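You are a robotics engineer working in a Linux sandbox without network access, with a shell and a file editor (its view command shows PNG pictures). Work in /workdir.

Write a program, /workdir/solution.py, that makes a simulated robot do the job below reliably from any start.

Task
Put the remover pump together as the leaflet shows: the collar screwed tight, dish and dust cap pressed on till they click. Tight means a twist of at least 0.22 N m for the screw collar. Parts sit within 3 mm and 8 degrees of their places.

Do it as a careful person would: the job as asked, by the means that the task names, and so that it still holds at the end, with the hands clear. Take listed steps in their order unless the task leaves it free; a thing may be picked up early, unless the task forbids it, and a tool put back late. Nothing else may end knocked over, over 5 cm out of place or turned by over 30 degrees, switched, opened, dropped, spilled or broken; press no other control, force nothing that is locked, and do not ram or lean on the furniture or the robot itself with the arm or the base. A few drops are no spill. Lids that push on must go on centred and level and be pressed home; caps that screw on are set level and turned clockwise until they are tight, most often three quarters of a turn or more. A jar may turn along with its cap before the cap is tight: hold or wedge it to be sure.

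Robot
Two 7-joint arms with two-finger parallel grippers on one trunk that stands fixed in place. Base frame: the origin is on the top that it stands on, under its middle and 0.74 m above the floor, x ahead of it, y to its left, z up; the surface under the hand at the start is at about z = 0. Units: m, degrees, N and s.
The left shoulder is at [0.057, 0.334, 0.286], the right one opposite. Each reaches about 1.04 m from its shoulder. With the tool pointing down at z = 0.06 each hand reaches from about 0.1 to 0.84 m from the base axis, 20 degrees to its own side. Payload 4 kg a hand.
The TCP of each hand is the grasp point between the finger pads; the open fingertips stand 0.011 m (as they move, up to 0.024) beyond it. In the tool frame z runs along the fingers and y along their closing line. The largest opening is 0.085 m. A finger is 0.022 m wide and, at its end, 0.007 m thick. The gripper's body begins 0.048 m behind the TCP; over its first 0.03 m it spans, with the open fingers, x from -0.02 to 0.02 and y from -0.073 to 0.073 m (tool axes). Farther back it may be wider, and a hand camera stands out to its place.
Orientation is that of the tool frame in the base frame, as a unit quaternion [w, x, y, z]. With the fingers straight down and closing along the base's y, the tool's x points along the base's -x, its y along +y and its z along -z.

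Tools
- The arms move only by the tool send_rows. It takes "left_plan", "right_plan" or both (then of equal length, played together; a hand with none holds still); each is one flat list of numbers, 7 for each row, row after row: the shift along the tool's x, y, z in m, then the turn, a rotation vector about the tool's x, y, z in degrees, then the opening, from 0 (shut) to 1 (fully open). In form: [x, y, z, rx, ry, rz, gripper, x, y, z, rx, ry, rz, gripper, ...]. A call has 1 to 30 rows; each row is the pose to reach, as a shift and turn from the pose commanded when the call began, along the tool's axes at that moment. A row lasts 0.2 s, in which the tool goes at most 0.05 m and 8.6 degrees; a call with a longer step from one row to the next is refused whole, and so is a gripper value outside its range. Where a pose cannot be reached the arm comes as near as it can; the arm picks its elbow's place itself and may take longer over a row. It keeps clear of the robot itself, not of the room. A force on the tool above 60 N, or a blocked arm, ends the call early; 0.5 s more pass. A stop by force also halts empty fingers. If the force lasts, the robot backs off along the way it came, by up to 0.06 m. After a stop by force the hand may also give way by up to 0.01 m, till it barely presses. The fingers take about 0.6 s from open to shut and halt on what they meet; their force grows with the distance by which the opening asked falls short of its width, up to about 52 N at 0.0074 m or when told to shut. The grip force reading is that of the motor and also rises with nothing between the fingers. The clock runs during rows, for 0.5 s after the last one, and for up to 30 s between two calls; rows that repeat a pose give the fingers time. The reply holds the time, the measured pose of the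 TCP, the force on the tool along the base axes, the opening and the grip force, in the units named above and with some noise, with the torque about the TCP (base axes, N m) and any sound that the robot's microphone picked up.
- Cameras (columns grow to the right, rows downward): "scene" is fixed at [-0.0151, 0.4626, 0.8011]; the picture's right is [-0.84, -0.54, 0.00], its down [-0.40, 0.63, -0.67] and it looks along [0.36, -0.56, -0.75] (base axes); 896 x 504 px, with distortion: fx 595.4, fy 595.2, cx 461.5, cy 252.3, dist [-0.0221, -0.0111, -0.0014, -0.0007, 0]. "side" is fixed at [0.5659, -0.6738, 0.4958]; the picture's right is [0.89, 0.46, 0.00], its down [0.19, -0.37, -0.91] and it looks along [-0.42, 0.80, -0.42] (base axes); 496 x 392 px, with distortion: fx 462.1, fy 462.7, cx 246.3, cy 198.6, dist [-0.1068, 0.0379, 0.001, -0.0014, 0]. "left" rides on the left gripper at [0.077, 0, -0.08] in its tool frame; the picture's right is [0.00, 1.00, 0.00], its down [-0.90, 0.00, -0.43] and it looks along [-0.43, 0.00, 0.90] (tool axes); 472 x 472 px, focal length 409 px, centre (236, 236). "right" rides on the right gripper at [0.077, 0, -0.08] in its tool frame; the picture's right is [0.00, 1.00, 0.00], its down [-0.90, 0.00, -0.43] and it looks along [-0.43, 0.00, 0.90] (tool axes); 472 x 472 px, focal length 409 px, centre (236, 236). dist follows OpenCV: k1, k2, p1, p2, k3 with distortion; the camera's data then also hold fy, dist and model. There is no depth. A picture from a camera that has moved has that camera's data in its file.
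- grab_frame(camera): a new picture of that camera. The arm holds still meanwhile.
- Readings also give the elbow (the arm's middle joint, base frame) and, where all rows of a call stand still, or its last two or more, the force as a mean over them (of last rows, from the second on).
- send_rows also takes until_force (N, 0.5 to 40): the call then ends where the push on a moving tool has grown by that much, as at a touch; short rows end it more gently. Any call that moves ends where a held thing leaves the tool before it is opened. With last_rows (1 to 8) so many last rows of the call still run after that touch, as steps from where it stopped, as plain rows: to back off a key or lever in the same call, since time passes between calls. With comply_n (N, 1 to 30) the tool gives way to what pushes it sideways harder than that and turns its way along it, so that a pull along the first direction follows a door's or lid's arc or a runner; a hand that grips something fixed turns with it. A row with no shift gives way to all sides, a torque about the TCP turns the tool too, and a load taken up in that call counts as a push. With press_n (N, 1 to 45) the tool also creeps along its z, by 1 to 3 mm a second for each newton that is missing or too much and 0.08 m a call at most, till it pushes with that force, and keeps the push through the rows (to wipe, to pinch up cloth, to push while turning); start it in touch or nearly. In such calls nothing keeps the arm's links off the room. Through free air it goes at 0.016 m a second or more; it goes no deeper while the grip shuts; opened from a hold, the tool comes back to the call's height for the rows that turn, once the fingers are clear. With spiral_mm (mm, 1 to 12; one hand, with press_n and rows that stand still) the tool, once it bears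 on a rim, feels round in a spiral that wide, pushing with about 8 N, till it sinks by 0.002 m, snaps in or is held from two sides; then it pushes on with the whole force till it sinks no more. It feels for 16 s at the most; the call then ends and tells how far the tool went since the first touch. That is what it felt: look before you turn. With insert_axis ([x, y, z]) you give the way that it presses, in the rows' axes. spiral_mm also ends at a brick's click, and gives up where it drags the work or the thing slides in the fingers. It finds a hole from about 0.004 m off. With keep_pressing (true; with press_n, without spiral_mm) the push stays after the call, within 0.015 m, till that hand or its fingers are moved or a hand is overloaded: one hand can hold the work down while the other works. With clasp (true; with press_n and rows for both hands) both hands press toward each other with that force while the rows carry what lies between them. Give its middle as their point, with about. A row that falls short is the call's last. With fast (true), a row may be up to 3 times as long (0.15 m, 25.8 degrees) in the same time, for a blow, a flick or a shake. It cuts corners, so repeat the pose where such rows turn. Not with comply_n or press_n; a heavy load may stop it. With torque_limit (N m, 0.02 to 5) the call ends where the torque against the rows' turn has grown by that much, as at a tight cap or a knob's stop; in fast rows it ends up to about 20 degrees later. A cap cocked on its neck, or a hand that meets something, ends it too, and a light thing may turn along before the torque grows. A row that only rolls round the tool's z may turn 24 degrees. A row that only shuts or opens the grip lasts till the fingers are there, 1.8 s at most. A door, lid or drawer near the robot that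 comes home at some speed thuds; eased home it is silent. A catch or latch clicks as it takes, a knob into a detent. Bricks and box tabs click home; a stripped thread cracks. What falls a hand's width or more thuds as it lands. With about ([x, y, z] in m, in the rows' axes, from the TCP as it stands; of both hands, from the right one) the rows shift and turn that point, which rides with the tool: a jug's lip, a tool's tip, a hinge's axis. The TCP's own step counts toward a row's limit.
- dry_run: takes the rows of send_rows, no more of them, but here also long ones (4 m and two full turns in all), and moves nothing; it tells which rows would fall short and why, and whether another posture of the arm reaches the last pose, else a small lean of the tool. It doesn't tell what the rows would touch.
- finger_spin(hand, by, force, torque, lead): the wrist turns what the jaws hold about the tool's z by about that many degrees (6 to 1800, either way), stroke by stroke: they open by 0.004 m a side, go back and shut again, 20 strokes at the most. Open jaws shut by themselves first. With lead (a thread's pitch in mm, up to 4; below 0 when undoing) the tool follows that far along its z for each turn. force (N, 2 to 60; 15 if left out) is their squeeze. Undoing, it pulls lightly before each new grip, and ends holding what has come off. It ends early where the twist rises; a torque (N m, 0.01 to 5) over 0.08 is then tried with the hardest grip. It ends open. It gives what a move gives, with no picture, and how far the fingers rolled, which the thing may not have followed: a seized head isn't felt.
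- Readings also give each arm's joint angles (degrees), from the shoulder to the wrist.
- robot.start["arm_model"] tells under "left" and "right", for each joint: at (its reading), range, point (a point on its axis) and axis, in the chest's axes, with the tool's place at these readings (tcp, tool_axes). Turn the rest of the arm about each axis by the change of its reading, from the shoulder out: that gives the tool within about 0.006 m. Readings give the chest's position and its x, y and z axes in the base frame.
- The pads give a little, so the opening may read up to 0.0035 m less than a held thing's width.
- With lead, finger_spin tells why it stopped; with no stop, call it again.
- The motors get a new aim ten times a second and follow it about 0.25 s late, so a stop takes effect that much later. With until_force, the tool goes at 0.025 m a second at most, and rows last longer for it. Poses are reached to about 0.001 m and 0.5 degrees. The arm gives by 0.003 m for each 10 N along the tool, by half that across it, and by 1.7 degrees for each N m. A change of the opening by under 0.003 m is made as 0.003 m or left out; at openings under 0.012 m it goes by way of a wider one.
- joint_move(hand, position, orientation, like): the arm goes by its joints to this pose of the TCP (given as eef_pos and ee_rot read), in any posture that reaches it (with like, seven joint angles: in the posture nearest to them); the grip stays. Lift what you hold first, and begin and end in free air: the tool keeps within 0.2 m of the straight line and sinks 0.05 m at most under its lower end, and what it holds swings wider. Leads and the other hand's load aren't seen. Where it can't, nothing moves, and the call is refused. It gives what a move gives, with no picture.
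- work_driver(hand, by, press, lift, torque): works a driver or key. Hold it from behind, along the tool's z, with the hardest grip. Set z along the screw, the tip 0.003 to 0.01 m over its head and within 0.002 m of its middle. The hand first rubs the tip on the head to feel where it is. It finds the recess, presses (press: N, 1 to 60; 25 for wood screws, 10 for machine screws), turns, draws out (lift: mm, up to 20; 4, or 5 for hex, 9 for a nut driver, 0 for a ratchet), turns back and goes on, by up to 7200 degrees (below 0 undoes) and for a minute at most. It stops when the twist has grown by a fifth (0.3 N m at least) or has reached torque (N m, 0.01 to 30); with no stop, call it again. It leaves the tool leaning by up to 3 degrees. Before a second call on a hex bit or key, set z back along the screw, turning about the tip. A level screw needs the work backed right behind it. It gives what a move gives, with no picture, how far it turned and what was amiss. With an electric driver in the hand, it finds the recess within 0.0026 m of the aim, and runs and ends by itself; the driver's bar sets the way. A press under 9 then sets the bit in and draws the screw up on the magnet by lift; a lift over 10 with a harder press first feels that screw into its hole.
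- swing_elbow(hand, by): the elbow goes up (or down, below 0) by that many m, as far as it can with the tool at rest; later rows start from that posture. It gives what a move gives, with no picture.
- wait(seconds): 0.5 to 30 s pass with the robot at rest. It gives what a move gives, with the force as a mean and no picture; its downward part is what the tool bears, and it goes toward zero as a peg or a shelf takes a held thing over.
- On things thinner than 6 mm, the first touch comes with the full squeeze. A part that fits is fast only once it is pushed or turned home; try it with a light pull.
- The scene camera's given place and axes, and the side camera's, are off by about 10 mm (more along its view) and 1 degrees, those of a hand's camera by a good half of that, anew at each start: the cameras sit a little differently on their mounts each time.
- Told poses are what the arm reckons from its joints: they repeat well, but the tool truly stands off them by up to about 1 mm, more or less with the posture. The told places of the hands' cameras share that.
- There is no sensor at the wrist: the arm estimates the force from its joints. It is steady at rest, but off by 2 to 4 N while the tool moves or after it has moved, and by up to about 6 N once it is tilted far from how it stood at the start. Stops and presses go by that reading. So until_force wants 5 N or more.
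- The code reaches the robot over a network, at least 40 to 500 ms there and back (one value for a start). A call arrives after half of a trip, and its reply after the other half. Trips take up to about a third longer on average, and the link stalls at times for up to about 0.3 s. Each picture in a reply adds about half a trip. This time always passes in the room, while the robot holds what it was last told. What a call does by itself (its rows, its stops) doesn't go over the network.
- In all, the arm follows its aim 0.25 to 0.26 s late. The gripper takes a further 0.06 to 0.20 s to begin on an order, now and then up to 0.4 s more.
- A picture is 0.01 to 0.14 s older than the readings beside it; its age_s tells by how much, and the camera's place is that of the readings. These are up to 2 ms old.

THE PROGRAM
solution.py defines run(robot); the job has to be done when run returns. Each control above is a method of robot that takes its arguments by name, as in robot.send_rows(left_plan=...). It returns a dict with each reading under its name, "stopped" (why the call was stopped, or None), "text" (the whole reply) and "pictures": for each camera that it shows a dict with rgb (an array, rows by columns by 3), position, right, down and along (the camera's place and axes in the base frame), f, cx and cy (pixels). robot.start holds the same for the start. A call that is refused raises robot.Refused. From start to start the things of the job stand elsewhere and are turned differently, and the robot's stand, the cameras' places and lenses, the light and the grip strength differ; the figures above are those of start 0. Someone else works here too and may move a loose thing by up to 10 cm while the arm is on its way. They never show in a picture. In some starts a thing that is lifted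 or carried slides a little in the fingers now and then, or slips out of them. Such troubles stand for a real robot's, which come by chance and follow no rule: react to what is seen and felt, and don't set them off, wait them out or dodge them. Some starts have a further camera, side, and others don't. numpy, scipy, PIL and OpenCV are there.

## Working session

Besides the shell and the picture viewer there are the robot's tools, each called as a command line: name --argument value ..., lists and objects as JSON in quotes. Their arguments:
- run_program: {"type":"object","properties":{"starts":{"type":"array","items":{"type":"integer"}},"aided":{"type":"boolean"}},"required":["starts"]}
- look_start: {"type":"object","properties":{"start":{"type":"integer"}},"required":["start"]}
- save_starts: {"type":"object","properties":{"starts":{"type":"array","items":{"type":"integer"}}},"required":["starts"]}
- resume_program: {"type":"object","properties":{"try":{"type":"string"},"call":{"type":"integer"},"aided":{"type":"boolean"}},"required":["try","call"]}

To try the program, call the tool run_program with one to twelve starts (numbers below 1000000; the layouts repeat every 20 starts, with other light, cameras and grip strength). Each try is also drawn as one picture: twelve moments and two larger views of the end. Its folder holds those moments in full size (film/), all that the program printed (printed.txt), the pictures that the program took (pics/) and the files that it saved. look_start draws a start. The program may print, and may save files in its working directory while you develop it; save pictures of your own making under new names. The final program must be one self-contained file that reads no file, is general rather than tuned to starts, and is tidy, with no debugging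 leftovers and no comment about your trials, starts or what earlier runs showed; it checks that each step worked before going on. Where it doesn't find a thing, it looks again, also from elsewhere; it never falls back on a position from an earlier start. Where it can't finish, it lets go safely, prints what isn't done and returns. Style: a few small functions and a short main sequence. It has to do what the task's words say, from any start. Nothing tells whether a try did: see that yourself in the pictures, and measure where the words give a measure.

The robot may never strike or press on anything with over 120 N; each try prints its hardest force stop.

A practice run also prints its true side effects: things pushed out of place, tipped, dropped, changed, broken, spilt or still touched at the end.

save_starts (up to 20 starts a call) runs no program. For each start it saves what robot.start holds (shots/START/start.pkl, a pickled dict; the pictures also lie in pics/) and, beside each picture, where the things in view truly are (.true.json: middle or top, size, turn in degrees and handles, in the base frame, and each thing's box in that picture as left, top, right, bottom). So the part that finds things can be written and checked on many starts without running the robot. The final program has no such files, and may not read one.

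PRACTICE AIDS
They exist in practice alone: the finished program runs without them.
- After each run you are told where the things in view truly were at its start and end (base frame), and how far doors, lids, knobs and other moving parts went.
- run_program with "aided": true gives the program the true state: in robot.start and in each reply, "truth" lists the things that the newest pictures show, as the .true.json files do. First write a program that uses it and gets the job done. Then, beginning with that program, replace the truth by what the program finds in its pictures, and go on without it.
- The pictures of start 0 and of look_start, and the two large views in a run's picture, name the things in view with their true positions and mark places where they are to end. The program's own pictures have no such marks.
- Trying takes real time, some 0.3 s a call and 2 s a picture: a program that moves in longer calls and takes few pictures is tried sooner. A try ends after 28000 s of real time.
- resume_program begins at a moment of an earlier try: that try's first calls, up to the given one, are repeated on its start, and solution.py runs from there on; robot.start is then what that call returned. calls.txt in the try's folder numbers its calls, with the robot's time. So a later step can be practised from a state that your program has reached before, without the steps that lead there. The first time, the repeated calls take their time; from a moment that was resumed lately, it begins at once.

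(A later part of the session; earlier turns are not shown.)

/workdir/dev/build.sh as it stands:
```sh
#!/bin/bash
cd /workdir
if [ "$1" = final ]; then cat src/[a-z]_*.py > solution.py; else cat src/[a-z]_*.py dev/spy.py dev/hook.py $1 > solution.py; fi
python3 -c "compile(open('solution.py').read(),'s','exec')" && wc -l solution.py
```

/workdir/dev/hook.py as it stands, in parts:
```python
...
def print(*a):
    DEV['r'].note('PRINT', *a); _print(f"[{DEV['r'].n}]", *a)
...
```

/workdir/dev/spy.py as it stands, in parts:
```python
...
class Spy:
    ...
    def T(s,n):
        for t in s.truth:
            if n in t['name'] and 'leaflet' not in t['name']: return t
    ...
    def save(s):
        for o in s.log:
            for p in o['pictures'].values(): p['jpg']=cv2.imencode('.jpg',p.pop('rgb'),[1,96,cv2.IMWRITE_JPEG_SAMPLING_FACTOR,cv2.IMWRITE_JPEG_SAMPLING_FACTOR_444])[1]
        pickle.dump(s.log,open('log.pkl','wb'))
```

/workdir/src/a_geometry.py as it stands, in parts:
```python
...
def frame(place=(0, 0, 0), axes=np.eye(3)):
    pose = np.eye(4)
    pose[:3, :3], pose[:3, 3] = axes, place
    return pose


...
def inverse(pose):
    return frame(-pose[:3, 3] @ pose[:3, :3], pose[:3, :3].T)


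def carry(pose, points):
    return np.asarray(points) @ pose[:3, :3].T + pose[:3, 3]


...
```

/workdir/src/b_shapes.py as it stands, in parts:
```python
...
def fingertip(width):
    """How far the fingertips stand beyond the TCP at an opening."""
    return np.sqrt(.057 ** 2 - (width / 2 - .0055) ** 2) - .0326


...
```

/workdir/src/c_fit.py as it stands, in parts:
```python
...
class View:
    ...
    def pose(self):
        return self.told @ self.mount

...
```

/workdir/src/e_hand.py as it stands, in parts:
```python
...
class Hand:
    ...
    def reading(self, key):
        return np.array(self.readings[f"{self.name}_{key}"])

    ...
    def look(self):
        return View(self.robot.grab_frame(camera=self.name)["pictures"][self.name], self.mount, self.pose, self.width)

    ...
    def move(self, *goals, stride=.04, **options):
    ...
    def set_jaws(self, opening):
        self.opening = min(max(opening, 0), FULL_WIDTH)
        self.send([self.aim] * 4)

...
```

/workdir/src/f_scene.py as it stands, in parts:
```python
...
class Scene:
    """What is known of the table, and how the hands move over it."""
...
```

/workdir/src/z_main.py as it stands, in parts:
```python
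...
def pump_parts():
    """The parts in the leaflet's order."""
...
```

View /workdir/runs/050_start348/film.png

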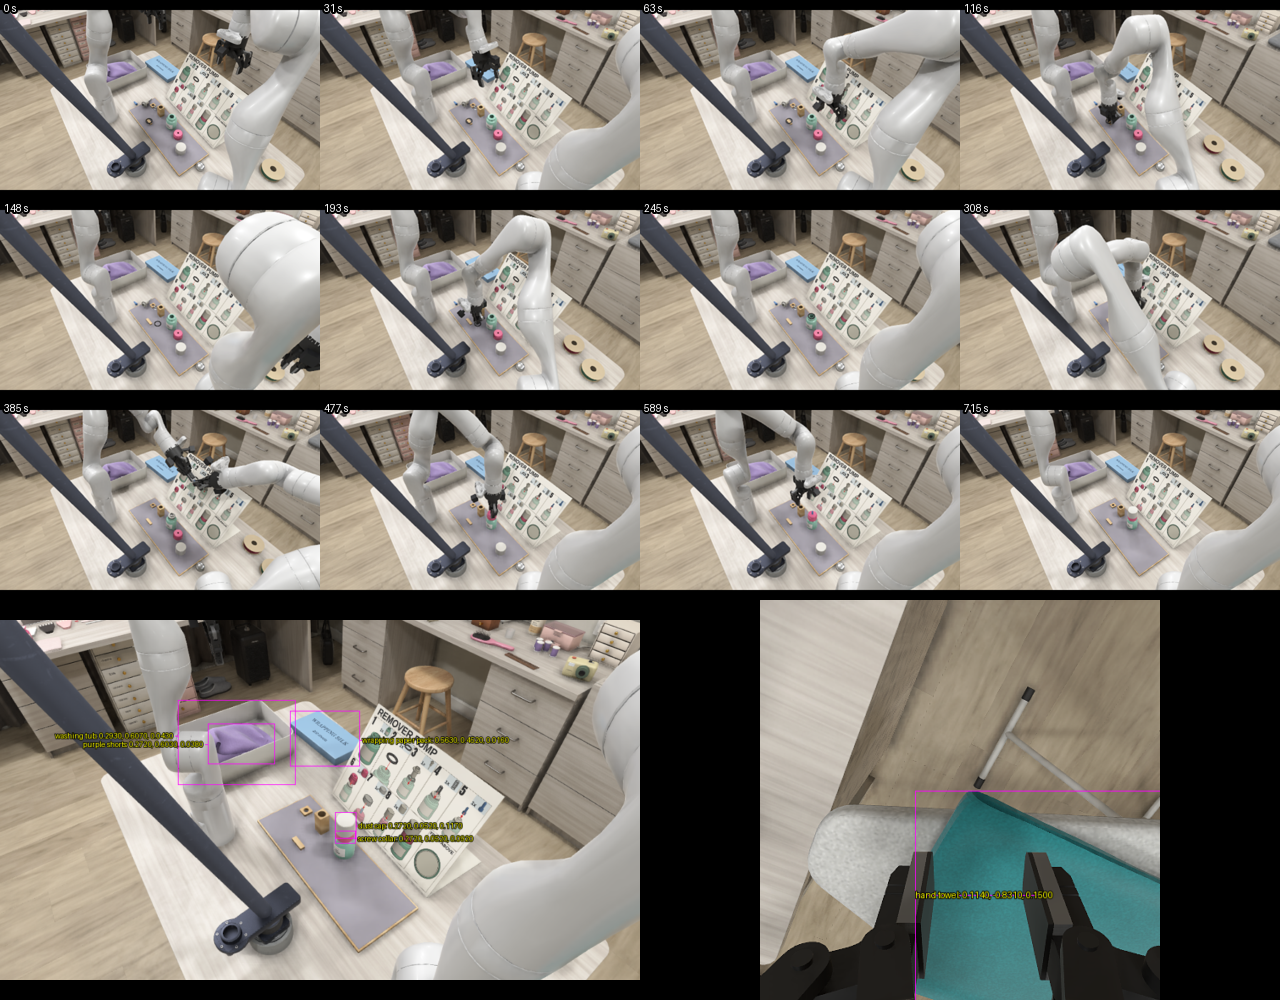

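run_program --starts '[350,351,352,353,354,355,356,357,358,359]'

```text
start 350: the program ran to its end; ended at 589 s after 354 calls; force stops 0; side effects: none; picture: runs/051_start350/film.png
truly, at the start (base frame, m): neck seal middle [0.211, 0.048, 0.02], turned -91.0 degrees; pump barrel middle [0.34, 0.114, 0.019], turned 94.0 degrees; coil spring middle [0.382, -0.179, 0.014], turned 11.0 degrees; pump plunger middle [0.213, 0.128, 0.026], turned -91.0 degrees; screw collar middle [0.289, -0.139, 0.025], turned -91.0 degrees; pump dish middle [0.329, -0.277, 0.015], turned -64.0 degrees; dust cap middle [0.379, -0.121, 0.02], turned -80.0 degrees; remover pump leaflet middle [0.52, -0.047, 0.133], turned -91.0 degrees; ribbon reel middle [0.54, -0.367, 0.015], turned -1.0 degrees; pump bottle middle [0.29, -0.044, 0.051], turned -91.0 degrees; ribbon reel middle [0.498, -0.497, 0.015], turned -1.0 degrees; small work board middle [0.25, -0.043, 0.037], turned -91.0 degrees
truly, at the end (base frame, m): neck seal middle [0.297, -0.045, 0.09], turned -158.0 degrees; pump barrel middle [0.296, -0.045, 0.06], turned -172.0 degrees; coil spring middle [0.296, -0.045, 0.08], turned 1.0 degrees; pump plunger middle [0.296, -0.044, 0.11], turned -92.0 degrees; screw collar middle [0.296, -0.045, 0.092], turned -107.0 degrees; pump dish middle [0.296, -0.044, 0.125], turned -69.0 degrees; dust cap middle [0.296, -0.045, 0.117], turned -81.0 degrees; purple shorts middle [0.243, 0.506, 0.038], its own corners (two of the hem, then the upper outer ends) [[0.231, 0.461, 0.005], [0.362, 0.468, 0.005], [0.362, 0.572, 0.01], [0.214, 0.6, 0.006]], the middle of its top edge [0.318, 0.525, 0.005], 18% lying open; washing tub middle [0.263, 0.512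, 0.043], turned -1.0 degrees; hand towel middle [0.222, -0.937, 0.15], its own corners [[0.092, -1.152, 0.142], [0.101, -1.151, 0.148], [0.105, -1.154, 0.154], [0.098, -1.136, 0.16]], 26% lying open; ribbon reel middle [0.498, -0.497, 0.015], turned -1.0 degrees
Trouble with the seal: it slipped out of the fingers
The pump is assembled.

start 351: the program ran to its end; ended at 1416 s after 771 calls; force stops 1, the hardest at 94 N; side effects: rp dish on the floor; picture: runs/051_start351/film.png
truly, at the start (base frame, m): neck seal middle [0.233, 0.181, 0.02], turned -88.0 degrees; pump barrel middle [0.398, 0.291, 0.011], turned -15.0 degrees; coil spring middle [0.297, 0.16, 0.024], turned -119.0 degrees; pump plunger middle [0.344, 0.319, 0.026], turned -100.0 degrees; screw collar middle [0.382, -0.023, 0.021], turned 134.0 degrees; pump dish middle [0.234, 0.027, 0.018], turned 82.0 degrees; dust cap middle [0.292, -0.112, 0.03], turned -119.0 degrees; pump bottle middle [0.316, 0.093, 0.051], turned -88.0 degrees; remover pump leaflet middle [0.546, 0.101, 0.133], turned -88.0 degrees; small work board middle [0.276, 0.092, 0.037], turned -88.0 degrees; ribbon reel middle [0.581, -0.218, 0.015], turned 2.0 degrees; wrapping paper pack middle [0.552, 0.531, 0.016], turned -85.0 degrees
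truly, at the end (base frame, m): neck seal middle [0.314, 0.095, 0.09], turned -84.0 degrees; pump barrel middle [0.313, 0.095, 0.06], turned 46.0 degrees; coil spring middle [0.312, 0.096, 0.08], turned -112.0 degrees; pump plunger middle [0.313, 0.095, 0.11], turned -99.0 degrees; screw collar middle [0.313, 0.095, 0.092], turned 124.0 degrees; pump dish middle [-1.23, -1.096, -0.732], turned -107.0 degrees; dust cap middle [0.292, -0.112, 0.03], turned -119.0 degrees; hand towel middle [0.29, -0.802, 0.15], its own corners [[0.171, -1.023, 0.142], [0.18, -1.022, 0.148], [0.184, -1.025, 0.154], [0.176, -1.006, 0.16]], 26% lying open; purple shorts middle [0.243, 0.64, 0.038], its own corners (two of the hem, then the upper outer ends) [[0.233, 0.594, 0.005], [0.364, 0.608, 0.005], [0.358, 0.712, 0.01], [0.21, 0.733, 0.006]], the middle of its top edge [0.318, 0.663, 0.005], 18% lying open; washing tub middle [0.263, 0.647, 0.043], turned 2.0 degrees; wrapping paper pack middle [0.552, 0.531, 0.016], turned -85.0 degrees
Trouble with the seal: it slipped out of the fingers
Trouble with the dish: it slipped out of the fingers
Trouble with the dish: it is not where it was
Trouble with the dish: the fingers missed it
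Trouble with the dish: it lies otherwise than it seemed
Trouble with the dish: the arm was stopped on its way
Trouble with the dish: the arm was stopped on its way
Trouble with the dish: the fingers missed it
Trouble with the dish: it lies otherwise than it seemed
Trouble with the dish: the arm was stopped on its way
Trouble with the dish: the arm was stopped on its way
Trouble with the dish: it is not where it was
Trouble with the dish: it lies otherwise than it seemed
Trouble with the dish: it is not where it was
Trouble with the dish: it is not where it was
Trouble with the dish: the fingers missed it
Trouble with the dish: it lies otherwise than it seemed
Trouble with the dish: it is not where it was
Trouble with the dish: it is not where it was
Trouble with the dish: the fingers missed it
Trouble with the dish: it is not where it was
Trouble with the dish: it is not where it was
Trouble with the dish: it is not where it was
Trouble with the dish: the fingers missed it
Trouble with the dish: it lies otherwise than it seemed
Not done: dish, cap

start 352: the program ran to its end; ended at 797 s after 385 calls; force stops 0; side effects: rp bottle tipped; picture: runs/051_start352/film.png
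truly, at the start (base frame, m): neck seal middle [0.246, 0.009, 0.02], turned -96.0 degrees; pump barrel middle [0.377, -0.006, 0.016], turned 106.0 degrees; coil spring middle [0.291, 0.054, 0.024], turned 152.0 degrees; pump plunger middle [0.261, 0.16, 0.016], turned -170.0 degrees; screw collar middle [0.325, -0.166, 0.025], turned 83.0 degrees; pump dish middle [0.242, -0.06, 0.018], turned -167.0 degrees; dust cap middle [0.385, -0.21, 0.02], turned -15.0 degrees; remover pump leaflet middle [0.545, -0.123, 0.133], turned -96.0 degrees; pump bottle middle [0.316, -0.089, 0.051], turned -96.0 degrees; wrapping paper pack middle [0.612, 0.31, 0.016], turned -93.0 degrees; small work board middle [0.276, -0.085, 0.037], turned -96.0 degrees; ribbon reel middle [0.533, -0.436, 0.015], turned -6.0 degrees
truly, at the end (base frame, m): neck seal middle [0.371, -0.067, 0.035], turned -93.0 degrees; pump barrel middle [0.377, -0.007, 0.016], turned 105.0 degrees; coil spring middle [0.291, 0.054, 0.024], turned 152.0 degrees; pump plunger middle [0.261, 0.16, 0.016], turned -170.0 degrees; screw collar middle [0.325, -0.166, 0.025], turned 83.0 degrees; pump dish middle [0.242, -0.06, 0.018], turned -167.0 degrees; dust cap middle [0.385, -0.21, 0.02], turned -15.0 degrees; purple shorts middle [0.322, 0.462, 0.038], its own corners (two of the hem, then the upper outer ends) [[0.306, 0.418, 0.005], [0.437, 0.413, 0.005], [0.447, 0.516, 0.01], [0.303, 0.558, 0.006]], the middle of its top edge [0.4, 0.474, 0.005], 18% lying open; washing tub middle [0.343, 0.466, 0.043], turned -6.0 degrees; hand towel middle [0.16, -0.972, 0.15], its own corners [[0.01, -1.173, 0.142], [0.019, -1.173, 0.148], [0.023, -1.176, 0.154], [0.018, -1.157, 0.16]], 26% lying open; ribbon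 reel middle [0.533, -0.436, 0.015], turned -6.0 degrees
Trouble with the seal: the bottle is not where it was
Trouble with the seal: the bottle is not to be seen
Trouble with the seal: the bottle is not to be seen
Trouble with the seal: the bottle is not to be seen
Trouble with the seal: the bottle is not to be seen
Trouble with the seal: the bottle is not to be seen
Trouble with the seal: the bottle is not to be seen
Trouble with the seal: the bottle is not to be seen
Trouble with the seal: the bottle is not to be seen
Trouble with the seal: the bottle is not to be seen
Trouble with the seal: the bottle is not to be seen
Trouble with the seal: the bottle is not to be seen
Trouble with the seal: the bottle is not to be seen
Trouble with the seal: the bottle is not to be seen
Trouble with the seal: the bottle is not to be seen
Trouble with the seal: the bottle is not to be seen
Trouble with the seal: the bottle is not to be seen
Trouble with the seal: the bottle is not to be seen
Trouble with the seal: the bottle is not to be seen
Trouble with the seal: the bottle is not to be seen
Trouble with the seal: the bottle is not to be seen
Trouble with the seal: the bottle is not to be seen
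Trouble with the seal: the bottle is not to be seen
Trouble with the seal: the bottle is not to be seen
Not done: seal, barrel, spring, plunger, collar, dish, cap

start 353: the program ran to its end; ended at 700 s after 369 calls; force stops 0; side effects: none; picture: runs/051_start353/film.png
truly, at the start (base frame, m): neck seal middle [0.183, 0.057, 0.02], turned -96.0 degrees; pump barrel middle [0.289, 0.026, 0.019], turned -59.0 degrees; coil spring middle [0.202, -0.026, 0.024], turned 18.0 degrees; pump plunger middle [0.21, 0.221, 0.016], turned -134.0 degrees; screw collar middle [0.299, -0.132, 0.024], turned 151.0 degrees; pump dish middle [0.225, -0.3, 0.008], turned -2.0 degrees; dust cap middle [0.207, -0.164, 0.03], turned -162.0 degrees; ribbon reel middle [0.475, -0.385, 0.015], turned -6.0 degrees; remover pump leaflet middle [0.462, -0.06, 0.133], turned -101.0 degrees; ribbon reel middle [0.423, -0.51, 0.015], turned -6.0 degrees; pump bottle middle [0.254, -0.04, 0.051], turned -96.0 degrees; small work board middle [0.214, -0.036, 0.037], turned -96.0 degrees
truly, at the end (base frame, m): neck seal middle [0.251, -0.032, 0.09], turned -101.0 degrees; pump barrel middle [0.25, -0.032, 0.06], turned -45.0 degrees; coil spring middle [0.25, -0.032, 0.08], turned 10.0 degrees; pump plunger middle [0.251, -0.032, 0.11], turned -155.0 degrees; screw collar middle [0.251, -0.032, 0.092], turned 138.0 degrees; pump dish middle [0.251, -0.032, 0.125], turned 57.0 degrees; dust cap middle [0.251, -0.032, 0.117], turned -165.0 degrees; purple shorts middle [0.254, 0.511, 0.038], its own corners (two of the hem, then the upper outer ends) [[0.239, 0.467, 0.005], [0.37, 0.463, 0.005], [0.378, 0.567, 0.01], [0.234, 0.607, 0.006]], the middle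 of its top edge [0.331, 0.524, 0.005], 18% lying open; washing tub middle [0.275, 0.515, 0.043], turned -6.0 degrees; ribbon reel middle [0.423, -0.51, 0.015], turned -6.0 degrees; hand towel middle [0.109, -0.925, 0.15], its own corners [[-0.038, -1.128, 0.142], [-0.03, -1.128, 0.148], [-0.025, -1.131, 0.154], [-0.031, -1.112, 0.16]], 26% lying open; ribbon reel middle [0.475, -0.385, 0.015], turned -6.0 degrees
Trouble with the barrel: it lay awkwardly, and was moved clear
Trouble with the barrel: it is not where it was
The pump is assembled.

start 354: the program ran to its end; ended at 589 s after 340 calls; force stops 0; side effects: none; picture: runs/051_start354/film.png
truly, at the start (base frame, m): neck seal middle [0.241, 0.093, 0.02], turned -91.0 degrees; pump barrel middle [0.406, 0.161, 0.011], turned 12.0 degrees; coil spring middle [0.369, 0.205, 0.024], turned 166.0 degrees; pump plunger middle [0.278, 0.269, 0.016], turned 33.0 degrees; screw collar middle [0.397, -0.003, 0.015], turned 102.0 degrees; pump dish middle [0.302, -0.224, 0.018], turned 166.0 degrees; dust cap middle [0.347, -0.159, 0.03], turned -170.0 degrees; remover pump leaflet middle [0.549, -0.004, 0.133], turned -91.0 degrees; pump bottle middle [0.319, 0.001, 0.051], turned -91.0 degrees; wrapping paper pack middle [0.579, 0.425, 0.016], turned -88.0 degrees; small work board middle [0.279, 0.002, 0.037], turned -91.0 degrees
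truly, at the end (base frame, m): neck seal middle [0.321, 0.009, 0.09], turned -98.0 degrees; pump barrel middle [0.321, 0.008, 0.06], turned 26.0 degrees; coil spring middle [0.322, 0.009, 0.08], turned 134.0 degrees; pump plunger middle [0.322, 0.008, 0.11], turned 22.0 degrees; screw collar middle [0.322, 0.008, 0.092], turned -32.0 degrees; pump dish middle [0.322, 0.008, 0.125], turned 166.0 degrees; dust cap middle [0.322, 0.008, 0.117], turned -165.0 degrees; purple shorts middle [0.276, 0.551, 0.038], its own corners (two of the hem, then the upper outer ends) [[0.264, 0.506, 0.005], [0.395, 0.512, 0.005], [0.396, 0.616, 0.01], [0.248, 0.645, 0.006]], the middle of its top edge [0.352, 0.569, 0.005], 18% lying open; washing tub middle [0.297, 0.557, 0.043], turned -1.0 degrees; hand towel middle [0.243, -0.892, 0.15], its own corners [[0.112, -1.106, 0.142], [0.121, -1.105, 0.148], [0.125, -1.108, 0.154], [0.118, -1.09, 0.16]], 26% lying open; ribbon reel middle [0.524, -0.454, 0.015], turned -1.0 degrees
Trouble with the collar: it did not land on its seat
Trouble with the cap: it is not where it was
The pump is assembled.

start 355: the program ran to its end; ended at 522 s after 293 calls; force stops 0; side effects: none; picture: runs/051_start355/film.png
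truly, at the start (base frame, m): neck seal middle [0.284, 0.163, 0.02], turned -92.0 degrees; pump barrel middle [0.418, 0.241, 0.015], turned 123.0 degrees; coil spring middle [0.326, -0.027, 0.024], turned 59.0 degrees; pump plunger middle [0.346, 0.296, 0.026], turned -108.0 degrees; screw collar middle [0.434, 0.034, 0.015], turned 35.0 degrees; pump dish middle [0.351, -0.191, 0.008], turned 111.0 degrees; dust cap middle [0.289, -0.13, 0.03], turned 4.0 degrees; remover pump leaflet middle [0.59, 0.064, 0.133], turned -92.0 degrees; pump bottle middle [0.361, 0.071, 0.051], turned -92.0 degrees; ribbon reel middle [0.605, -0.257, 0.015], turned -2.0 degrees; small work board middle [0.321, 0.072, 0.037], turned -92.0 degrees; ribbon reel middle [0.561, -0.386, 0.015], turned -2.0 degrees
truly, at the end (base frame, m): neck seal middle [0.367, 0.071, 0.09], turned -99.0 degrees; pump barrel middle [0.367, 0.071, 0.06], turned 0.0 degrees; coil spring middle [0.367, 0.071, 0.08], turned 90.0 degrees; pump plunger middle [0.368, 0.071, 0.11], turned -87.0 degrees; screw collar middle [0.368, 0.071, 0.092], turned 22.0 degrees; pump dish middle [0.368, 0.071, 0.125], turned 110.0 degrees; dust cap middle [0.368, 0.071, 0.117], turned 5.0 degrees; hand towel middle [0.277, -0.821, 0.15], its own corners [[0.144, -1.034, 0.142], [0.152, -1.033, 0.148], [0.157, -1.036, 0.154], [0.15, -1.018, 0.16]], 26% lying open; purple shorts middle [0.323, 0.621, 0.038], its own corners (two of the hem, then the upper outer ends) [[0.31, 0.576, 0.005], [0.441, 0.581, 0.005], [0.443, 0.685, 0.01], [0.296, 0.715, 0.006]], the middle of its top edge [0.399, 0.639, 0.005], 18% lying open; washing tub middle [0.343, 0.627, 0.043], turned -2.0 degrees
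The pump is assembled.

start 356: the program ran to its end; ended at 525 s after 274 calls; force stops 0; side effects: none; picture: runs/051_start356/film.png
truly, at the start (base frame, m): neck seal middle [0.251, 0.131, 0.02], turned -88.0 degrees; pump barrel middle [0.387, -0.142, 0.019], turned -31.0 degrees; coil spring middle [0.283, 0.008, 0.024], turned 13.0 degrees; pump plunger middle [0.279, 0.307, 0.016], turned -84.0 degrees; screw collar middle [0.396, -0.022, 0.022], turned 111.0 degrees; pump dish middle [0.256, -0.049, 0.018], turned -88.0 degrees; dust cap middle [0.297, -0.177, 0.03], turned 95.0 degrees; remover pump leaflet middle [0.554, 0.106, 0.133], turned -86.0 degrees; ribbon reel middle [0.602, -0.265, 0.015], turned 2.0 degrees; pump bottle middle [0.334, 0.044, 0.051], turned -88.0 degrees; ribbon reel middle [0.567, -0.397, 0.015], turned 2.0 degrees; small work board middle [0.294, 0.043, 0.037], turned -88.0 degrees; wrapping paper pack middle [0.567, 0.484, 0.016], turned -85.0 degrees
truly, at the end (base frame, m): neck seal middle [0.337, 0.053, 0.09], turned -96.0 degrees; pump barrel middle [0.337, 0.052, 0.06], turned -147.0 degrees; coil spring middle [0.337, 0.051, 0.08], turned 18.0 degrees; pump plunger middle [0.337, 0.053, 0.11], turned -92.0 degrees; screw collar middle [0.337, 0.052, 0.092], turned 96.0 degrees; pump dish middle [0.337, 0.053, 0.125], turned -87.0 degrees; dust cap middle [0.337, 0.052, 0.117], turned 95.0 degrees; hand towel middle [0.315, -0.852, 0.15], its own corners [[0.198, -1.073, 0.142], [0.206, -1.072, 0.148], [0.211, -1.075, 0.154], [0.203, -1.057, 0.16]], 26% lying open; purple shorts middle [0.257, 0.59, 0.038], its own corners (two of the hem, then the upper outer ends) [[0.248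, 0.544, 0.005], [0.378, 0.559, 0.005], [0.372, 0.663, 0.01], [0.223, 0.682, 0.006]], the middle of its top edge [0.331, 0.614, 0.005], 18% lying open; washing tub middle [0.277, 0.597, 0.043], turned 2.0 degrees; wrapping paper pack middle [0.567, 0.484, 0.016], turned -85.0 degrees
The pump is assembled.

start 357: the program ran to its end; ended at 751 s after 343 calls; force stops 0; side effects: none; picture: runs/051_start357/film.png
truly, at the start (base frame, m): neck seal middle [0.188, 0.067, 0.02], turned -95.0 degrees; pump barrel middle [0.341, 0.001, 0.011], turned 148.0 degrees; coil spring middle [0.335, 0.094, 0.007], turned -99.0 degrees; pump plunger middle [0.275, 0.237, 0.006], turned 37.0 degrees; screw collar middle [0.288, -0.115, 0.025], turned -30.0 degrees; pump dish middle [0.165, -0.296, 0.008], turned 81.0 degrees; dust cap middle [0.262, -0.199, 0.03], turned 37.0 degrees; remover pump leaflet middle [0.49, -0.048, 0.133], turned -95.0 degrees; pump bottle middle [0.261, -0.03, 0.051], turned -95.0 degrees; ribbon reel middle [0.489, -0.369, 0.015], turned -5.0 degrees; small work board middle [0.221, -0.026, 0.037], turned -95.0 degrees; ribbon reel middle [0.439, -0.495, 0.015], turned -5.0 degrees
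truly, at the end (base frame, m): neck seal middle [0.265, -0.034, 0.09], turned -94.0 degrees; pump barrel middle [0.265, -0.034, 0.06], turned 99.0 degrees; coil spring middle [0.265, -0.033, 0.08], turned -160.0 degrees; pump plunger middle [0.265, -0.034, 0.11], turned -80.0 degrees; screw collar middle [0.265, -0.034, 0.092], turned -53.0 degrees; dust cap middle [0.265, -0.034, 0.117], turned 36.0 degrees; purple shorts middle [0.249, 0.522, 0.038], its own corners (two of the hem, then the upper outer ends) [[0.235, 0.477, 0.005], [0.366, 0.476, 0.005], [0.372, 0.58, 0.01], [0.227, 0.617, 0.006]], the middle of its top edge [0.326, 0.536, 0.005], 18% lying open; washing tub middle [0.27, 0.527, 0.043], turned -5.0 degrees; ribbon reel middle [0.439, -0.495, 0.015], turned -5.0 degrees; hand towel middle [0.134, -0.917, 0.15], its own corners [[-0.009, -1.123, 0.142], [0.0, -1.122, 0.148], [0.004, -1.126, 0.154], [-0.002, -1.107, 0.16]], 26% lying open
The pump is assembled.

start 358: the program ran to its end; ended at 522 s after 327 calls; force stops 0; side effects: none; picture: runs/051_start358/film.png
truly, at the start (base frame, m): neck seal middle [0.32, 0.154, 0.02], turned -96.0 degrees; pump barrel middle [0.477, -0.026, 0.011], turned -4.0 degrees; coil spring middle [0.384, -0.092, 0.024], turned 68.0 degrees; pump plunger middle [0.457, 0.276, 0.026], turned -93.0 degrees; screw collar middle [0.387, -0.025, 0.025], turned 41.0 degrees; pump dish middle [0.3, -0.025, 0.018], turned -96.0 degrees; dust cap middle [0.317, -0.142, 0.03], turned -50.0 degrees; pump bottle middle [0.39, 0.057, 0.051], turned -96.0 degrees; small work board middle [0.351, 0.061, 0.037], turned -96.0 degrees; remover pump leaflet middle [0.619, 0.033, 0.133], turned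 -96.0 degrees; ribbon reel middle [0.612, -0.288, 0.015], turned -6.0 degrees; ribbon reel middle [0.559, -0.413, 0.015], turned -6.0 degrees
truly, at the end (base frame, m): neck seal middle [0.4, 0.059, 0.09], turned -108.0 degrees; pump barrel middle [0.399, 0.06, 0.06], turned -170.0 degrees; coil spring middle [0.4, 0.06, 0.08], turned 57.0 degrees; pump plunger middle [0.399, 0.06, 0.11], turned -103.0 degrees; screw collar middle [0.399, 0.06, 0.092], turned 26.0 degrees; pump dish middle [0.399, 0.06, 0.125], turned -112.0 degrees; dust cap middle [0.399, 0.06, 0.117], turned -50.0 degrees; hand towel middle [0.245, -0.828, 0.15], its own corners [[0.097, -1.03, 0.142], [0.106, -1.03, 0.148], [0.11, -1.034, 0.154], [0.105, -1.015, 0.16]], 26% lying open; purple shorts middle [0.391, 0.608, 0.038], its own corners (two of the hem, then the upper outer ends) [[0.376, 0.564, 0.005], [0.507, 0.56, 0.005], [0.515, 0.664, 0.01], [0.371, 0.704, 0.006]], the middle of its top edge [0.468, 0.621, 0.005], 18% lying open; washing tub middle [0.412, 0.612, 0.043], turned -6.0 degrees
Trouble with the dish: the fingers missed it
The pump is assembled.

start 359: the program ran to its end; ended at 554 s after 289 calls; force stops 0; side effects: none; picture: runs/051_start359/film.png
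truly, at the start (base frame, m): neck seal middle [0.228, 0.158, 0.02], turned -85.0 degrees; pump barrel middle [0.342, 0.27, 0.02], turned 66.0 degrees; coil spring middle [0.399, 0.036, 0.014], turned 47.0 degrees; pump plunger middle [0.229, 0.203, 0.026], turned 44.0 degrees; screw collar middle [0.315, -0.138, 0.025], turned 106.0 degrees; pump dish middle [0.25, 0.065, 0.018], turned 176.0 degrees; dust cap middle [0.403, -0.063, 0.02], turned -41.0 degrees; remover pump leaflet middle [0.544, 0.098, 0.133], turned -85.0 degrees; pump bottle middle [0.316, 0.076, 0.051], turned -85.0 degrees; ribbon reel middle [0.6, -0.218, 0.015], turned 5.0 degrees; ribbon reel middle [0.572, -0.352, 0.015], turned 5.0 degrees; small work board middle [0.276, 0.072, 0.037], turned -85.0 degrees
truly, at the end (base frame, m): neck seal middle [0.32, 0.075, 0.09], turned -96.0 degrees; pump barrel middle [0.32, 0.075, 0.06], turned -53.0 degrees; coil spring middle [0.32, 0.074, 0.08], turned 34.0 degrees; pump plunger middle [0.32, 0.074, 0.11], turned 32.0 degrees; screw collar middle [0.32, 0.074, 0.092], turned 87.0 degrees; pump dish middle [0.32, 0.074, 0.125], turned 173.0 degrees; dust cap middle [0.32, 0.074, 0.117], turned -44.0 degrees; hand towel middle [0.345, -0.82, 0.15], its own corners [[0.24, -1.047, 0.142], [0.248, -1.045, 0.148], [0.253, -1.048, 0.154], [0.244, -1.03, 0.16]], 26% lying open; purple shorts middle [0.209, 0.617, 0.038], its own corners (two of the hem, then the upper outer ends) [[0.202, 0.571, 0.005], [0.332, 0.592, 0.005], [0.32, 0.696, 0.01], [0.17, 0.708, 0.006]], the middle of its top edge [0.282, 0.645, 0.005], 18% lying open; washing tub middle [0.229, 0.625, 0.043], turned 5.0 degrees; wrapping paper pack middle [0.524, 0.528, 0.016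], turned -82.0 degrees
The pump is assembled.
```

```bash
cd /workdir && head -70 runs/051_start352/calls.txt | cut -c1-220; ls runs/051_start352/pics | head -60 | tr '\n' ' '
```

```text
1 0.9 s send_rows
2 5.5 s joint_move
3 6.5 s send_rows
4 7.5 s send_rows
5 12.8 s joint_move
6 13.8 s send_rows
7 17.0 s send_rows
8 17.3 s grab_frame
9 20.0 s send_rows
10 20.2 s grab_frame
11 22.0 s send_rows
12 22.3 s grab_frame
13 26.3 s send_rows
14 26.6 s grab_frame
15 31.5 s send_rows
16 32.7 s send_rows
17 33.0 s grab_frame
18 39.5 s send_rows
19 42.7 s send_rows
20 43.0 s grab_frame
21 45.5 s send_rows
22 45.8 s grab_frame
23 47.8 s send_rows
24 48.0 s grab_frame
25 52.0 s send_rows
26 52.3 s grab_frame
27 58.0 s send_rows
28 59.2 s send_rows
29 59.5 s grab_frame
30 89.9 s dry_run
31 91.9 s send_rows
32 92.1 s grab_frame
33 96.5 s send_rows
34 96.8 s grab_frame
35 99.8 s send_rows
36 101.2 s send_rows
37 103.2 s send_rows
38 105.3 s send_rows
39 107.3 s send_rows
40 107.7 s dry_run
41 110.0 s send_rows
42 110.3 s grab_frame
43 111.8 s send_rows
44 113.7 s send_rows
45 115.9 s send_rows
46 116.9 s send_rows
47 118.3 s send_rows
48 118.6 s grab_frame
49 120.0 s send_rows
50 120.3 s grab_frame
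51 122.3 s dry_run
52 124.7 s send_rows
53 126.3 s send_rows
54 128.3 s send_rows
55 130.0 s send_rows
56 131.0 s send_rows
57 133.1 s send_rows
58 134.7 s send_rows
59 136.4 s send_rows
60 137.3 s send_rows
61 142.2 s send_rows
62 143.5 s send_rows
63 147.5 s send_rows
64 147.8 s grab_frame
65 149.5 s send_rows
66 149.8 s grab_frame
67 151.6 s send_rows
68 151.9 s grab_frame
69 156.6 s send_rows
70 159.9 s send_rows
000_left.json 000_left.png 000_right.json 000_right.png 000_scene.json 000_scene.png 000_side.json 000_side.png 010_left.json 010_left.png 013_left.json 013_left.png 015_left.json 015_left.png 018_left.json 018_left.png 022_left.json 022_left.png 026_right.json 026_right.png 029_right.json 029_right.png 031_right.json 031_right.png 034_right.json 034_right.png 038_right.json 038_right.png 042_right.json 042_right.png 045_right.json 045_right.png 055_right.json 055_right.png 062_right.json 062_right.png 064_right.json 064_right.png 082_left.json 082_left.png 084_left.json 084_left.png 086_left.json 086_left.png 091_right.json 091_right.png 093_right.json 093_right.png 096_right.json 096_right.png 100_left.json 100_left.png 102_left.json 102_left.png 104_left.json 104_left.png 108_right.json 108_right.png 110_right.json 110_right.png 
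```

View /workdir/runs/051_start352/film.png

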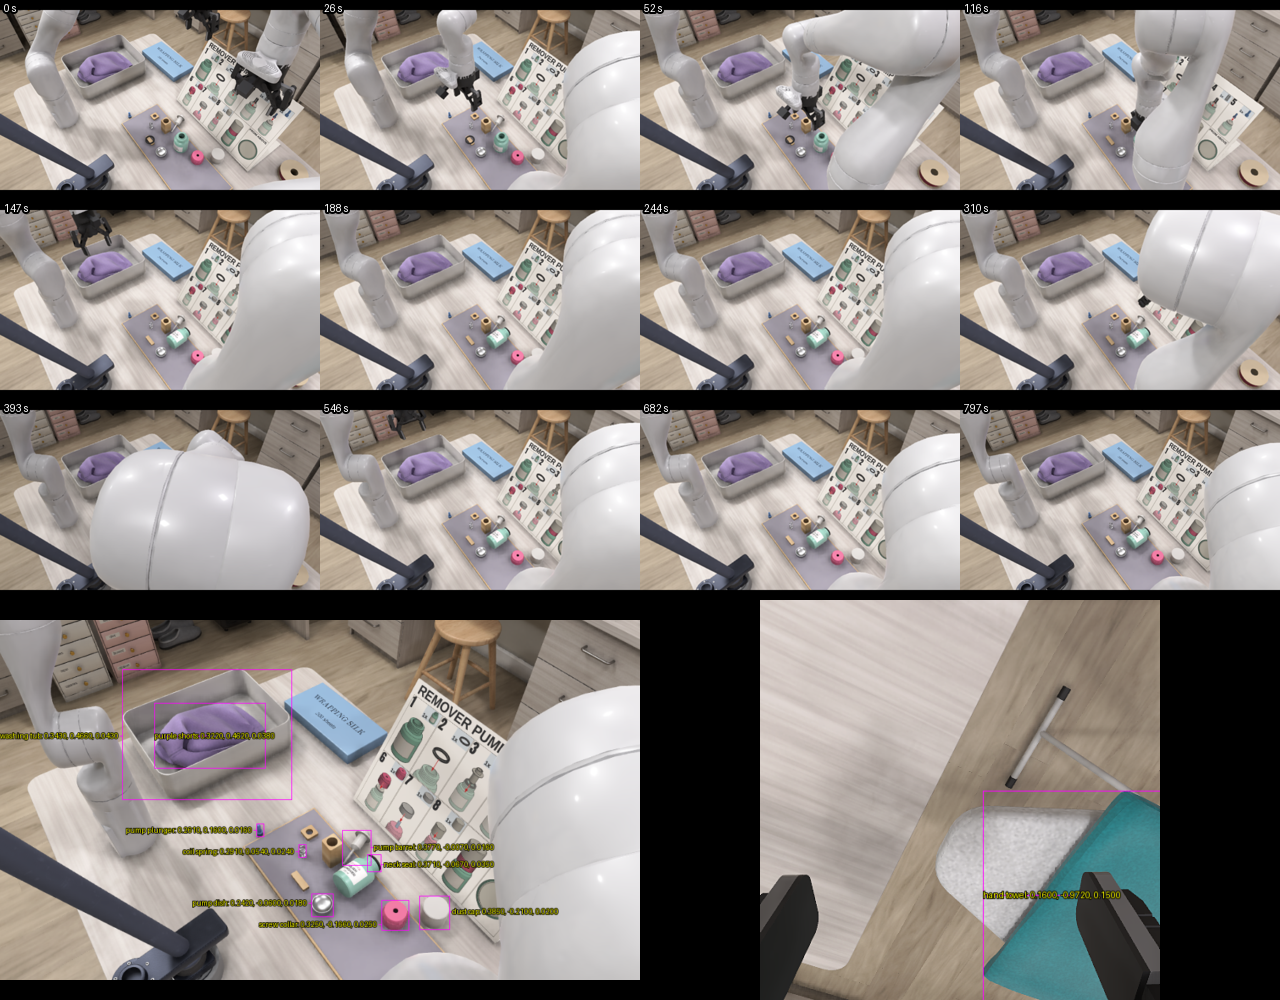

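```bash
cd /workdir && python3 - <<'EOF'
from PIL import Image
d='runs/051_start352/pics/'
ims=[Image.open(d+n+'_right.png') for n in ('045','055','062','064')]
W=Image.new('RGB',(472*2,472*2))
for k,i in enumerate(ims): W.paste(i,(472*(k%2),472*(k//2)))
W.save('v/a.png')
EOF
cat dev/spy.py dev/hook.py
```

```text
# ---- development only
import pickle, sys, time, builtins
np.set_printoptions(precision=2,suppress=True,linewidth=200)
class Spy:
    def __init__(s,robot):
        s.r=robot; s.start=robot.start; s.Refused=robot.Refused; s.log=[]; s.last=robot.start; s.f=open('trace.txt','w'); s.n=0
        s.truth=robot.start.get('truth'); s.tag=''
    def T(s,n):
        for t in s.truth:
            if n in t['name'] and 'leaflet' not in t['name']: return t
    def note(s,*a):
        builtins.print('##',*a,file=s.f); s.f.flush()
    def __getattr__(s,name):
        def f(**kw):
            o=getattr(s.r,name)(**kw); s.n+=1
            if 'truth' in o: s.truth=o['truth']
            if name=='grab_frame':
                o['state']={k:v for k,v in s.last.items() if k!='pictures'}; o['name']=f'{s.n}{s.tag}'; s.log.append(o)
                s.f.write(f'{s.n} picture {kw["camera"]} {s.tag}\n')
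            elif 'time' in o:
                s.last=o; h=kw.get('hand') or ('left' if 'left_plan' in kw else 'right')
                std=('time','left_','right_','chest','left joints','right joints')
                extra=[l for l in o['text'].split('\n') if not l.startswith(std)]
                opt={k:v for k,v in kw.items() if not k.endswith('_plan') and k not in('hand','position','orientation','like')}
                s.f.write(f"{s.n} {h[0]} t={o['time']} p={np.round(np.array(o[h+'_eef_pos'])*1e3,1).tolist()} F={o[h+'_force']} M={o[h+'_moment']} w={o[h+'_grip_width']*1e3:.1f}/{o[h+'_grip_force']} {opt or ''} {extra or ''} q={[int(x) for x in o[h+'_joint angles']]}\n".replace(', ',' '))
            else: s.f.write(f"{s.n} {name} {o['text']}\n")
            s.f.flush(); return o
        return f
    def save(s):
        for o in s.log:
            for p in o['pictures'].values(): p['jpg']=cv2.imencode('.jpg',p.pop('rgb'),[1,96,cv2.IMWRITE_JPEG_SAMPLING_FACTOR,cv2.IMWRITE_JPEG_SAMPLING_FACTOR_444])[1]
        pickle.dump(s.log,open('log.pkl','wb'))


# ---- development only
import os, traceback
_run, _fit, _agreement, _sight, _best = run, fit, agreement, sight, Scene.best
DEV = {}
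def _names(sh):
    for n, s in dict(board=BOARD, leaflet=LEAFLET, seal=SEAL, barrel=BARREL, spring=SPRING, plunger=PLUNGER, collar=COLLAR, dish=DISH, cap=CAP).items():
        if s is sh or s is getattr(sh, 'shape', None): return n
    return 'bottle'
def _err(sh, p):
    n = _names(sh); r = DEV['r']
    t = r.truth and n not in ('board', 'leaflet') and r.T(n)
    if not t: return ''
    c = middle(BOTTLE if n == 'bottle' else sh, p)
    return f" err={np.round((c - t['centre']) * 1e3, 1).tolist()} true_tilt={t['tilt']}"
def _draw(views, things, tag):
    ims = []
    for v in views[-2:]:
        im = cv2.resize(v.rgb[..., ::-1], None, fx=1.5, fy=1.5, interpolation=cv2.INTER_CUBIC)
        for k, (sh, pose) in enumerate(things):
            for p in v.outline(sh, pose, things[:k] + things[k + 1:])[1]:
                cv2.circle(im, tuple(int(x) for x in ((p + .5) * 1.5 - .5) * 16), 12, (0, 0, 255) if k == 0 else (0, 255, 255), -1, cv2.LINE_AA, 4)
        cv2.putText(im, f'{v.n} {tag}', (3, 18), 0, .6, (255, 0, 255), 2); ims.append(im)
    cv2.imwrite(f'o{views[-1].n:03d}_{tag}.jpg', np.hstack(ims))
def fit(things, views, *a, **k):
    out = _fit(things, views, *a, **k); who = sys._getframe(1).f_code.co_name
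    if 'measure' in (sys._getframe(2).f_code.co_name, sys._getframe(3).f_code.co_name): who = 'measure'
    if who in ('measure', 'take'):
        _report(who, things, out, views)
    elif who == 'sight' or who == '<listcomp>' and sys._getframe(2).f_code.co_name == 'sight': DEV['pending'].append((things, out))
    return out
def sight(scene, part, guesses, freedom, views):
    DEV['pending'] = []; pose = None
    try:
        pose = _sight(scene, part, guesses, freedom, views); return pose
    finally:
        ev = [evidence((part.shape, o[1]), (t[0][0], o[0]), views) for t, o in DEV['pending']]
        k = int(np.argmax([e - .1 * (i > 0) for i, e in enumerate(ev)])); t, o = DEV['pending'][k]
        _report('sight', t, o, views, 'k=%d ev=%s' % (k, np.round(ev, 2)))
def _report(who, things, out, views, extra=''):
    if True:
        placed = [(t[0], p) for t, p in zip(things, out)]
        for i, (sh, p) in enumerate(placed):
            DEV['r'].note(who, _names(sh), np.round(p[:3, 3] * 1e3, 1).tolist(), 'tilt %.1f' % angle(p[:3, 2], Z), 'moved', np.round((p - things[i][1])[:3, 3] * 1e3, 1).tolist(), 'agr %.2f' % _agreement(sh, p, views, placed[:i] + placed[i + 1:]), _err(sh, p), extra if i else '')
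        if len(views) <= 2:
            _draw(views, placed, _names(placed[-1][0]))
            DEV['fits'].append(dict(who=who, views=[v.n for v in views], mount=views[-1].mount.copy(), things=[(_names(t[0]), getattr(t[0], 'sections', None), t[1], t[2], p) for t, p in zip(things, out)]))
_look = Hand.look
def look(self):
    v = _look(self); v.rgb = DEV['r'].log[-1]['pictures'][self.name]['rgb']; v.n = DEV['r'].n; return v
Hand.look = look
_search = Scene.search
def search(self, thing, views):
    t = time.process_time(); _search(self, thing, views)
    DEV['r'].note('search', thing.name, '%.1fs' % (time.process_time() - t), *(('NOT FOUND',) if thing.pose is None else (np.round(thing.pose[:3, 3] * 1e3, 1).tolist(), 'tilt %.0f' % angle(thing.pose[:3, 2], Z), 'agr %.2f' % _agreement(thing.shape, thing.pose, views), _err(thing.shape, thing.pose))))
Scene.search = search
def best(self, options, obstacles, back):
    t = time.process_time(); o = _best(self, options, obstacles, back); h = o.hand
    DEV['r'].note('best', sys._getframe(1).f_code.co_name, len(options), h.name, 'cost %.1f strain %.1f' % (o.cost, h.strain(o.tool)), 'span %.2f' % np.linalg.norm(h.wrist(o.tool)), np.round(np.hstack(h.posture(o.tool))).tolist(), 'gaps', np.round(np.minimum(gaps(o.tool, o.opening, obstacles), .099) * 1e3).astype(int).tolist(), o.grip and o.grip.pitch, '%.1fs' % (time.process_time() - t))
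    return o
Scene.best = best
_cal = Scene.calibrate
def calibrate(self, hand, views):
    try: _cal(self, hand, views)
    finally: DEV['r'].note('calibrate', hand.name, '%.2f %.2f' % (_agreement(BOARD, self.board.pose, views), _agreement(BOTTLE, self.bottle.pose, views)), np.round(hand.mount[:3, 3] * 1e3, 1), np.round(turn_of(hand.mount), 2), _err(BOTTLE, self.bottle.pose))
Scene.calibrate = calibrate
_print = print
def print(*a):
    DEV['r'].note('PRINT', *a); _print(f"[{DEV['r'].n}]", *a)
_init = Scene.__init__
def init(self, *a):
    _init(self, *a); DEV['scene'] = self
Scene.__init__ = init
def run(robot):
    DEV['r'] = r = Spy(robot); DEV['fits'] = []
    try: _run(r)
    except Exception: _print(traceback.format_exc()[-900:])
    finally:
        r.save(); pickle.dump(dict(fits=DEV['fits'], mounts={h.name: h.mount for h in DEV['scene'].hands}), open('fits.pkl', 'wb'))
```

View /workdir/v/a.png

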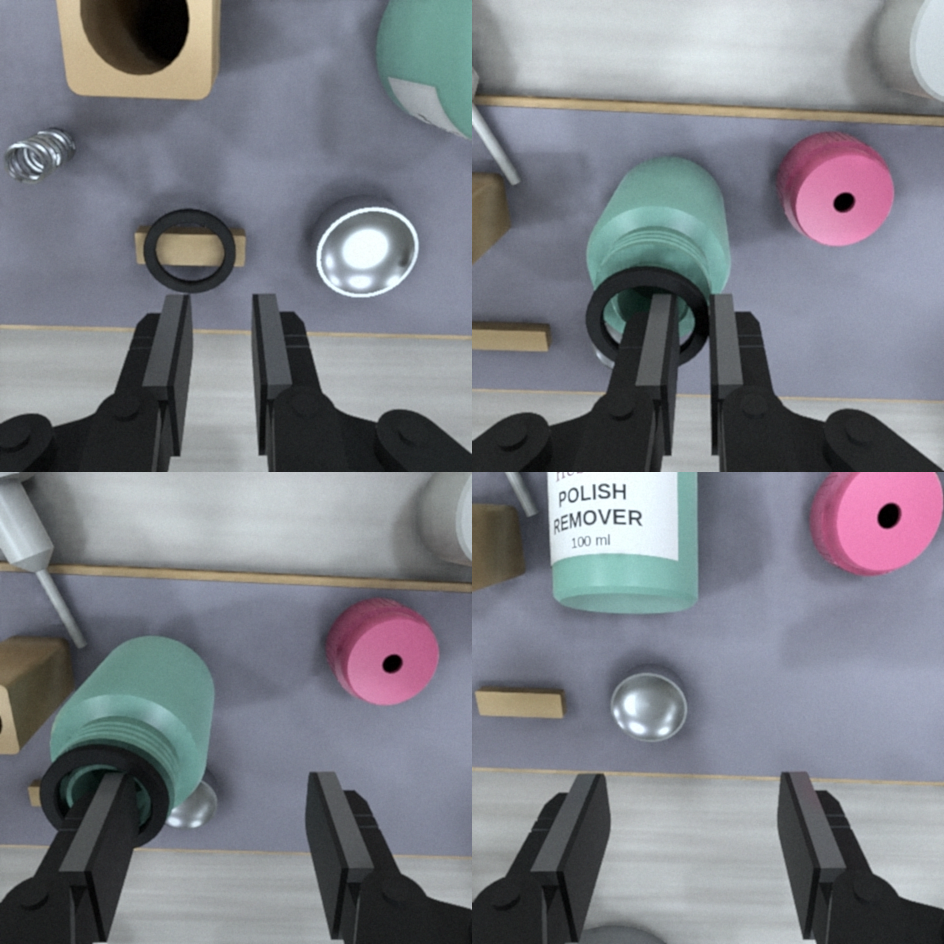

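```bash
cd /workdir && cat > dev/x352.py <<'EOF'

def _run(robot):
    r = robot; scene = Scene(robot, pump_parts()); h = scene.hands[1]; scene.hand = h
    def st(tag):
        h.look()
        builtins.print(tag, np.round(h.pose[:3,3]*1e3,1), 'tipz %.1f'%((h.pose[2,3]-fingertip(h.width))*1e3), h.reading('force'), 'w %.1f'%(h.width*1e3), h.reading('grip_force'), [(n, r.T(n) and (np.round(carry(inverse(h.pose), r.T(n)['centre'])*1e3,1).tolist(), round(r.T(n)['centre'][2]*1e3,1), r.T(n)['tilt'])) for n in ('seal','bottle')])
    h.opening = .007
    st('landed')
    r.grab_frame(camera='side')
    h.set_jaws(h.width+.008); st('opened')
    r.grab_frame(camera='side')
    h.move(frame(Z*.004)@h.aim); st('up4')
    h.move(frame(Z*.006)@h.aim); st('up10')
    r.grab_frame(camera='side')
EOF
dev/build.sh dev/x352.py; for d in runs/049_start33*; do grep -A3 -m1 "sight seal" $d/trace.txt | tail -2 | cut -c1-110; grep -m1 "sight bottle" $d/trace.txt | cut -c1-60; done
```

```text
1464 solution.py
44 picture right 
## sight bottle [290.3, -44.4, 10.2] tilt 0.0 moved [0.3, 0.1, 0.0] agr 0.44  
## sight bottle [290.0, -44.5, 10.2] tilt 0.0 moved [-0.3, 0
44 r t=106.5 p=[317.4 80.2 115.2] F=[-0.8 0.1 2.0] M=[-0.04 -0.09 -0.02] w=9.7/13.4 {'until_force': 5} ["stopp
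45 r t=108.2 p=[317.3 80.3 115.6] F=[-1.4 -0.5 1.7] M=[0.08 -0.04 -0.06] w=17.3/0.3   q=[51 35 -9 94 6 49 -56]
## sight bottle [315.9, 93.9, 10.1] tilt 0.0 moved [0.1, 0.2
44 r t=119.8 p=[315.5 -101.3 114.9] F=[-0.5 -0.1 1.8] M=[0.04 0.02 0.04] w=9.5/13.6 {'until_force': 5} ["stopp
45 r t=121.7 p=[315.6 -101.2 115.0] F=[-0.4 0.1 1.5] M=[0.05 0.04 0.04] w=17.1/0.0   q=[35 22 -7 120 3 37 -45]
## sight bottle [314.8, -89.1, 10.1] tilt 0.0 moved [-0.4, -
44 r t=102.1 p=[255.1 -54.0 115.1] F=[-1.4 0.4 2.5] M=[-0.02 -0.09 0.0] w=9.7/9.3 {'until_force': 5} ["stopped
45 r t=103.6 p=[255.1 -54.0 115.1] F=[-0.2 1.9 0.9] M=[-0.25 0.02 0.06] w=17.3/0.1   q=[46 22 -9 121 5 37 -55]
## sight bottle [253.8, -40.1, 10.2] tilt 0.0 moved [0.1, 0.
44 r t=101.4 p=[321.8 -11.6 115.5] F=[-0.8 0.0 0.0] M=[0.0 -0.01 0.2] w=9.6/26.8 {'until_force': 5} ["stopped 
45 r t=103.0 p=[321.8 -11.5 115.5] F=[-0.7 0.1 -1.0] M=[-0.01 0.09 0.25] w=17.6/0.0   q=[43 28 -9 109 6 42 -48
## sight bottle [319.6, 0.7, 10.0] tilt 0.0 moved [-0.2, -0.
44 picture right 
## sight bottle [360.3, 71.0, 10.1] tilt 0.0 moved [-0.1, -0.2, 0.0] agr 0.40  
## sight bottle [360.3, 71.2, 10.1] tilt 0.0 moved [-1.2, 0.
44 picture right 
## sight bottle [333.8, 43.8, 10.2] tilt 0.0 moved [-0.0, 0.1, 0.0] agr 0.45  
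## sight bottle [333.8, 43.7, 10.2] tilt 0.0 moved [-0.3, 0.
83 l t=213.4 p=[253.7 -40.7 115.0] F=[-0.9 1.1 1.9] M=[-0.11 -0.21 0.0] w=9.6/10.1 {'until_force': 5} ["stoppe
84 l t=215.4 p=[253.7 -40.7 115.0] F=[-1.9 0.4 0.8] M=[-0.02 -0.46 -0.02] w=17.1/0.1   q=[44 32 -26 106 18 46 
## sight bottle [261.4, -28.8, 10.0] tilt 0.0 moved [0.1, 0.
44 r t=103.7 p=[390.4 43.2 116.3] F=[0.2 -2.2 1.0] M=[0.28 0.13 0.18] w=9.7/24.8 {'until_force': 5} ["stopped 
45 r t=105.3 p=[390.5 43.2 116.3] F=[0.5 -1.0 -0.6] M=[0.16 0.14 0.17] w=18.1/0.0   q=[45 37 -4 90 3 52 -56]
## sight bottle [391.2, 56.7, 10.2] tilt 0.0 moved [0.6, 0.4
44 r t=118.3 p=[317.0 62.7 115.3] F=[0.7 -2.1 0.0] M=[-0.05 0.21 -0.04] w=9.9/8.1 {'until_force': 5} ["stopped
45 r t=120.2 p=[317.0 62.7 115.2] F=[0.4 -1.4 -0.7] M=[0.26 0.07 -0.05] w=18.3/0.1   q=[50 34 -8 97 6 48 -59]
## sight bottle [315.9, 76.0, 10.3] tilt 0.0 moved [0.4, -0.
```

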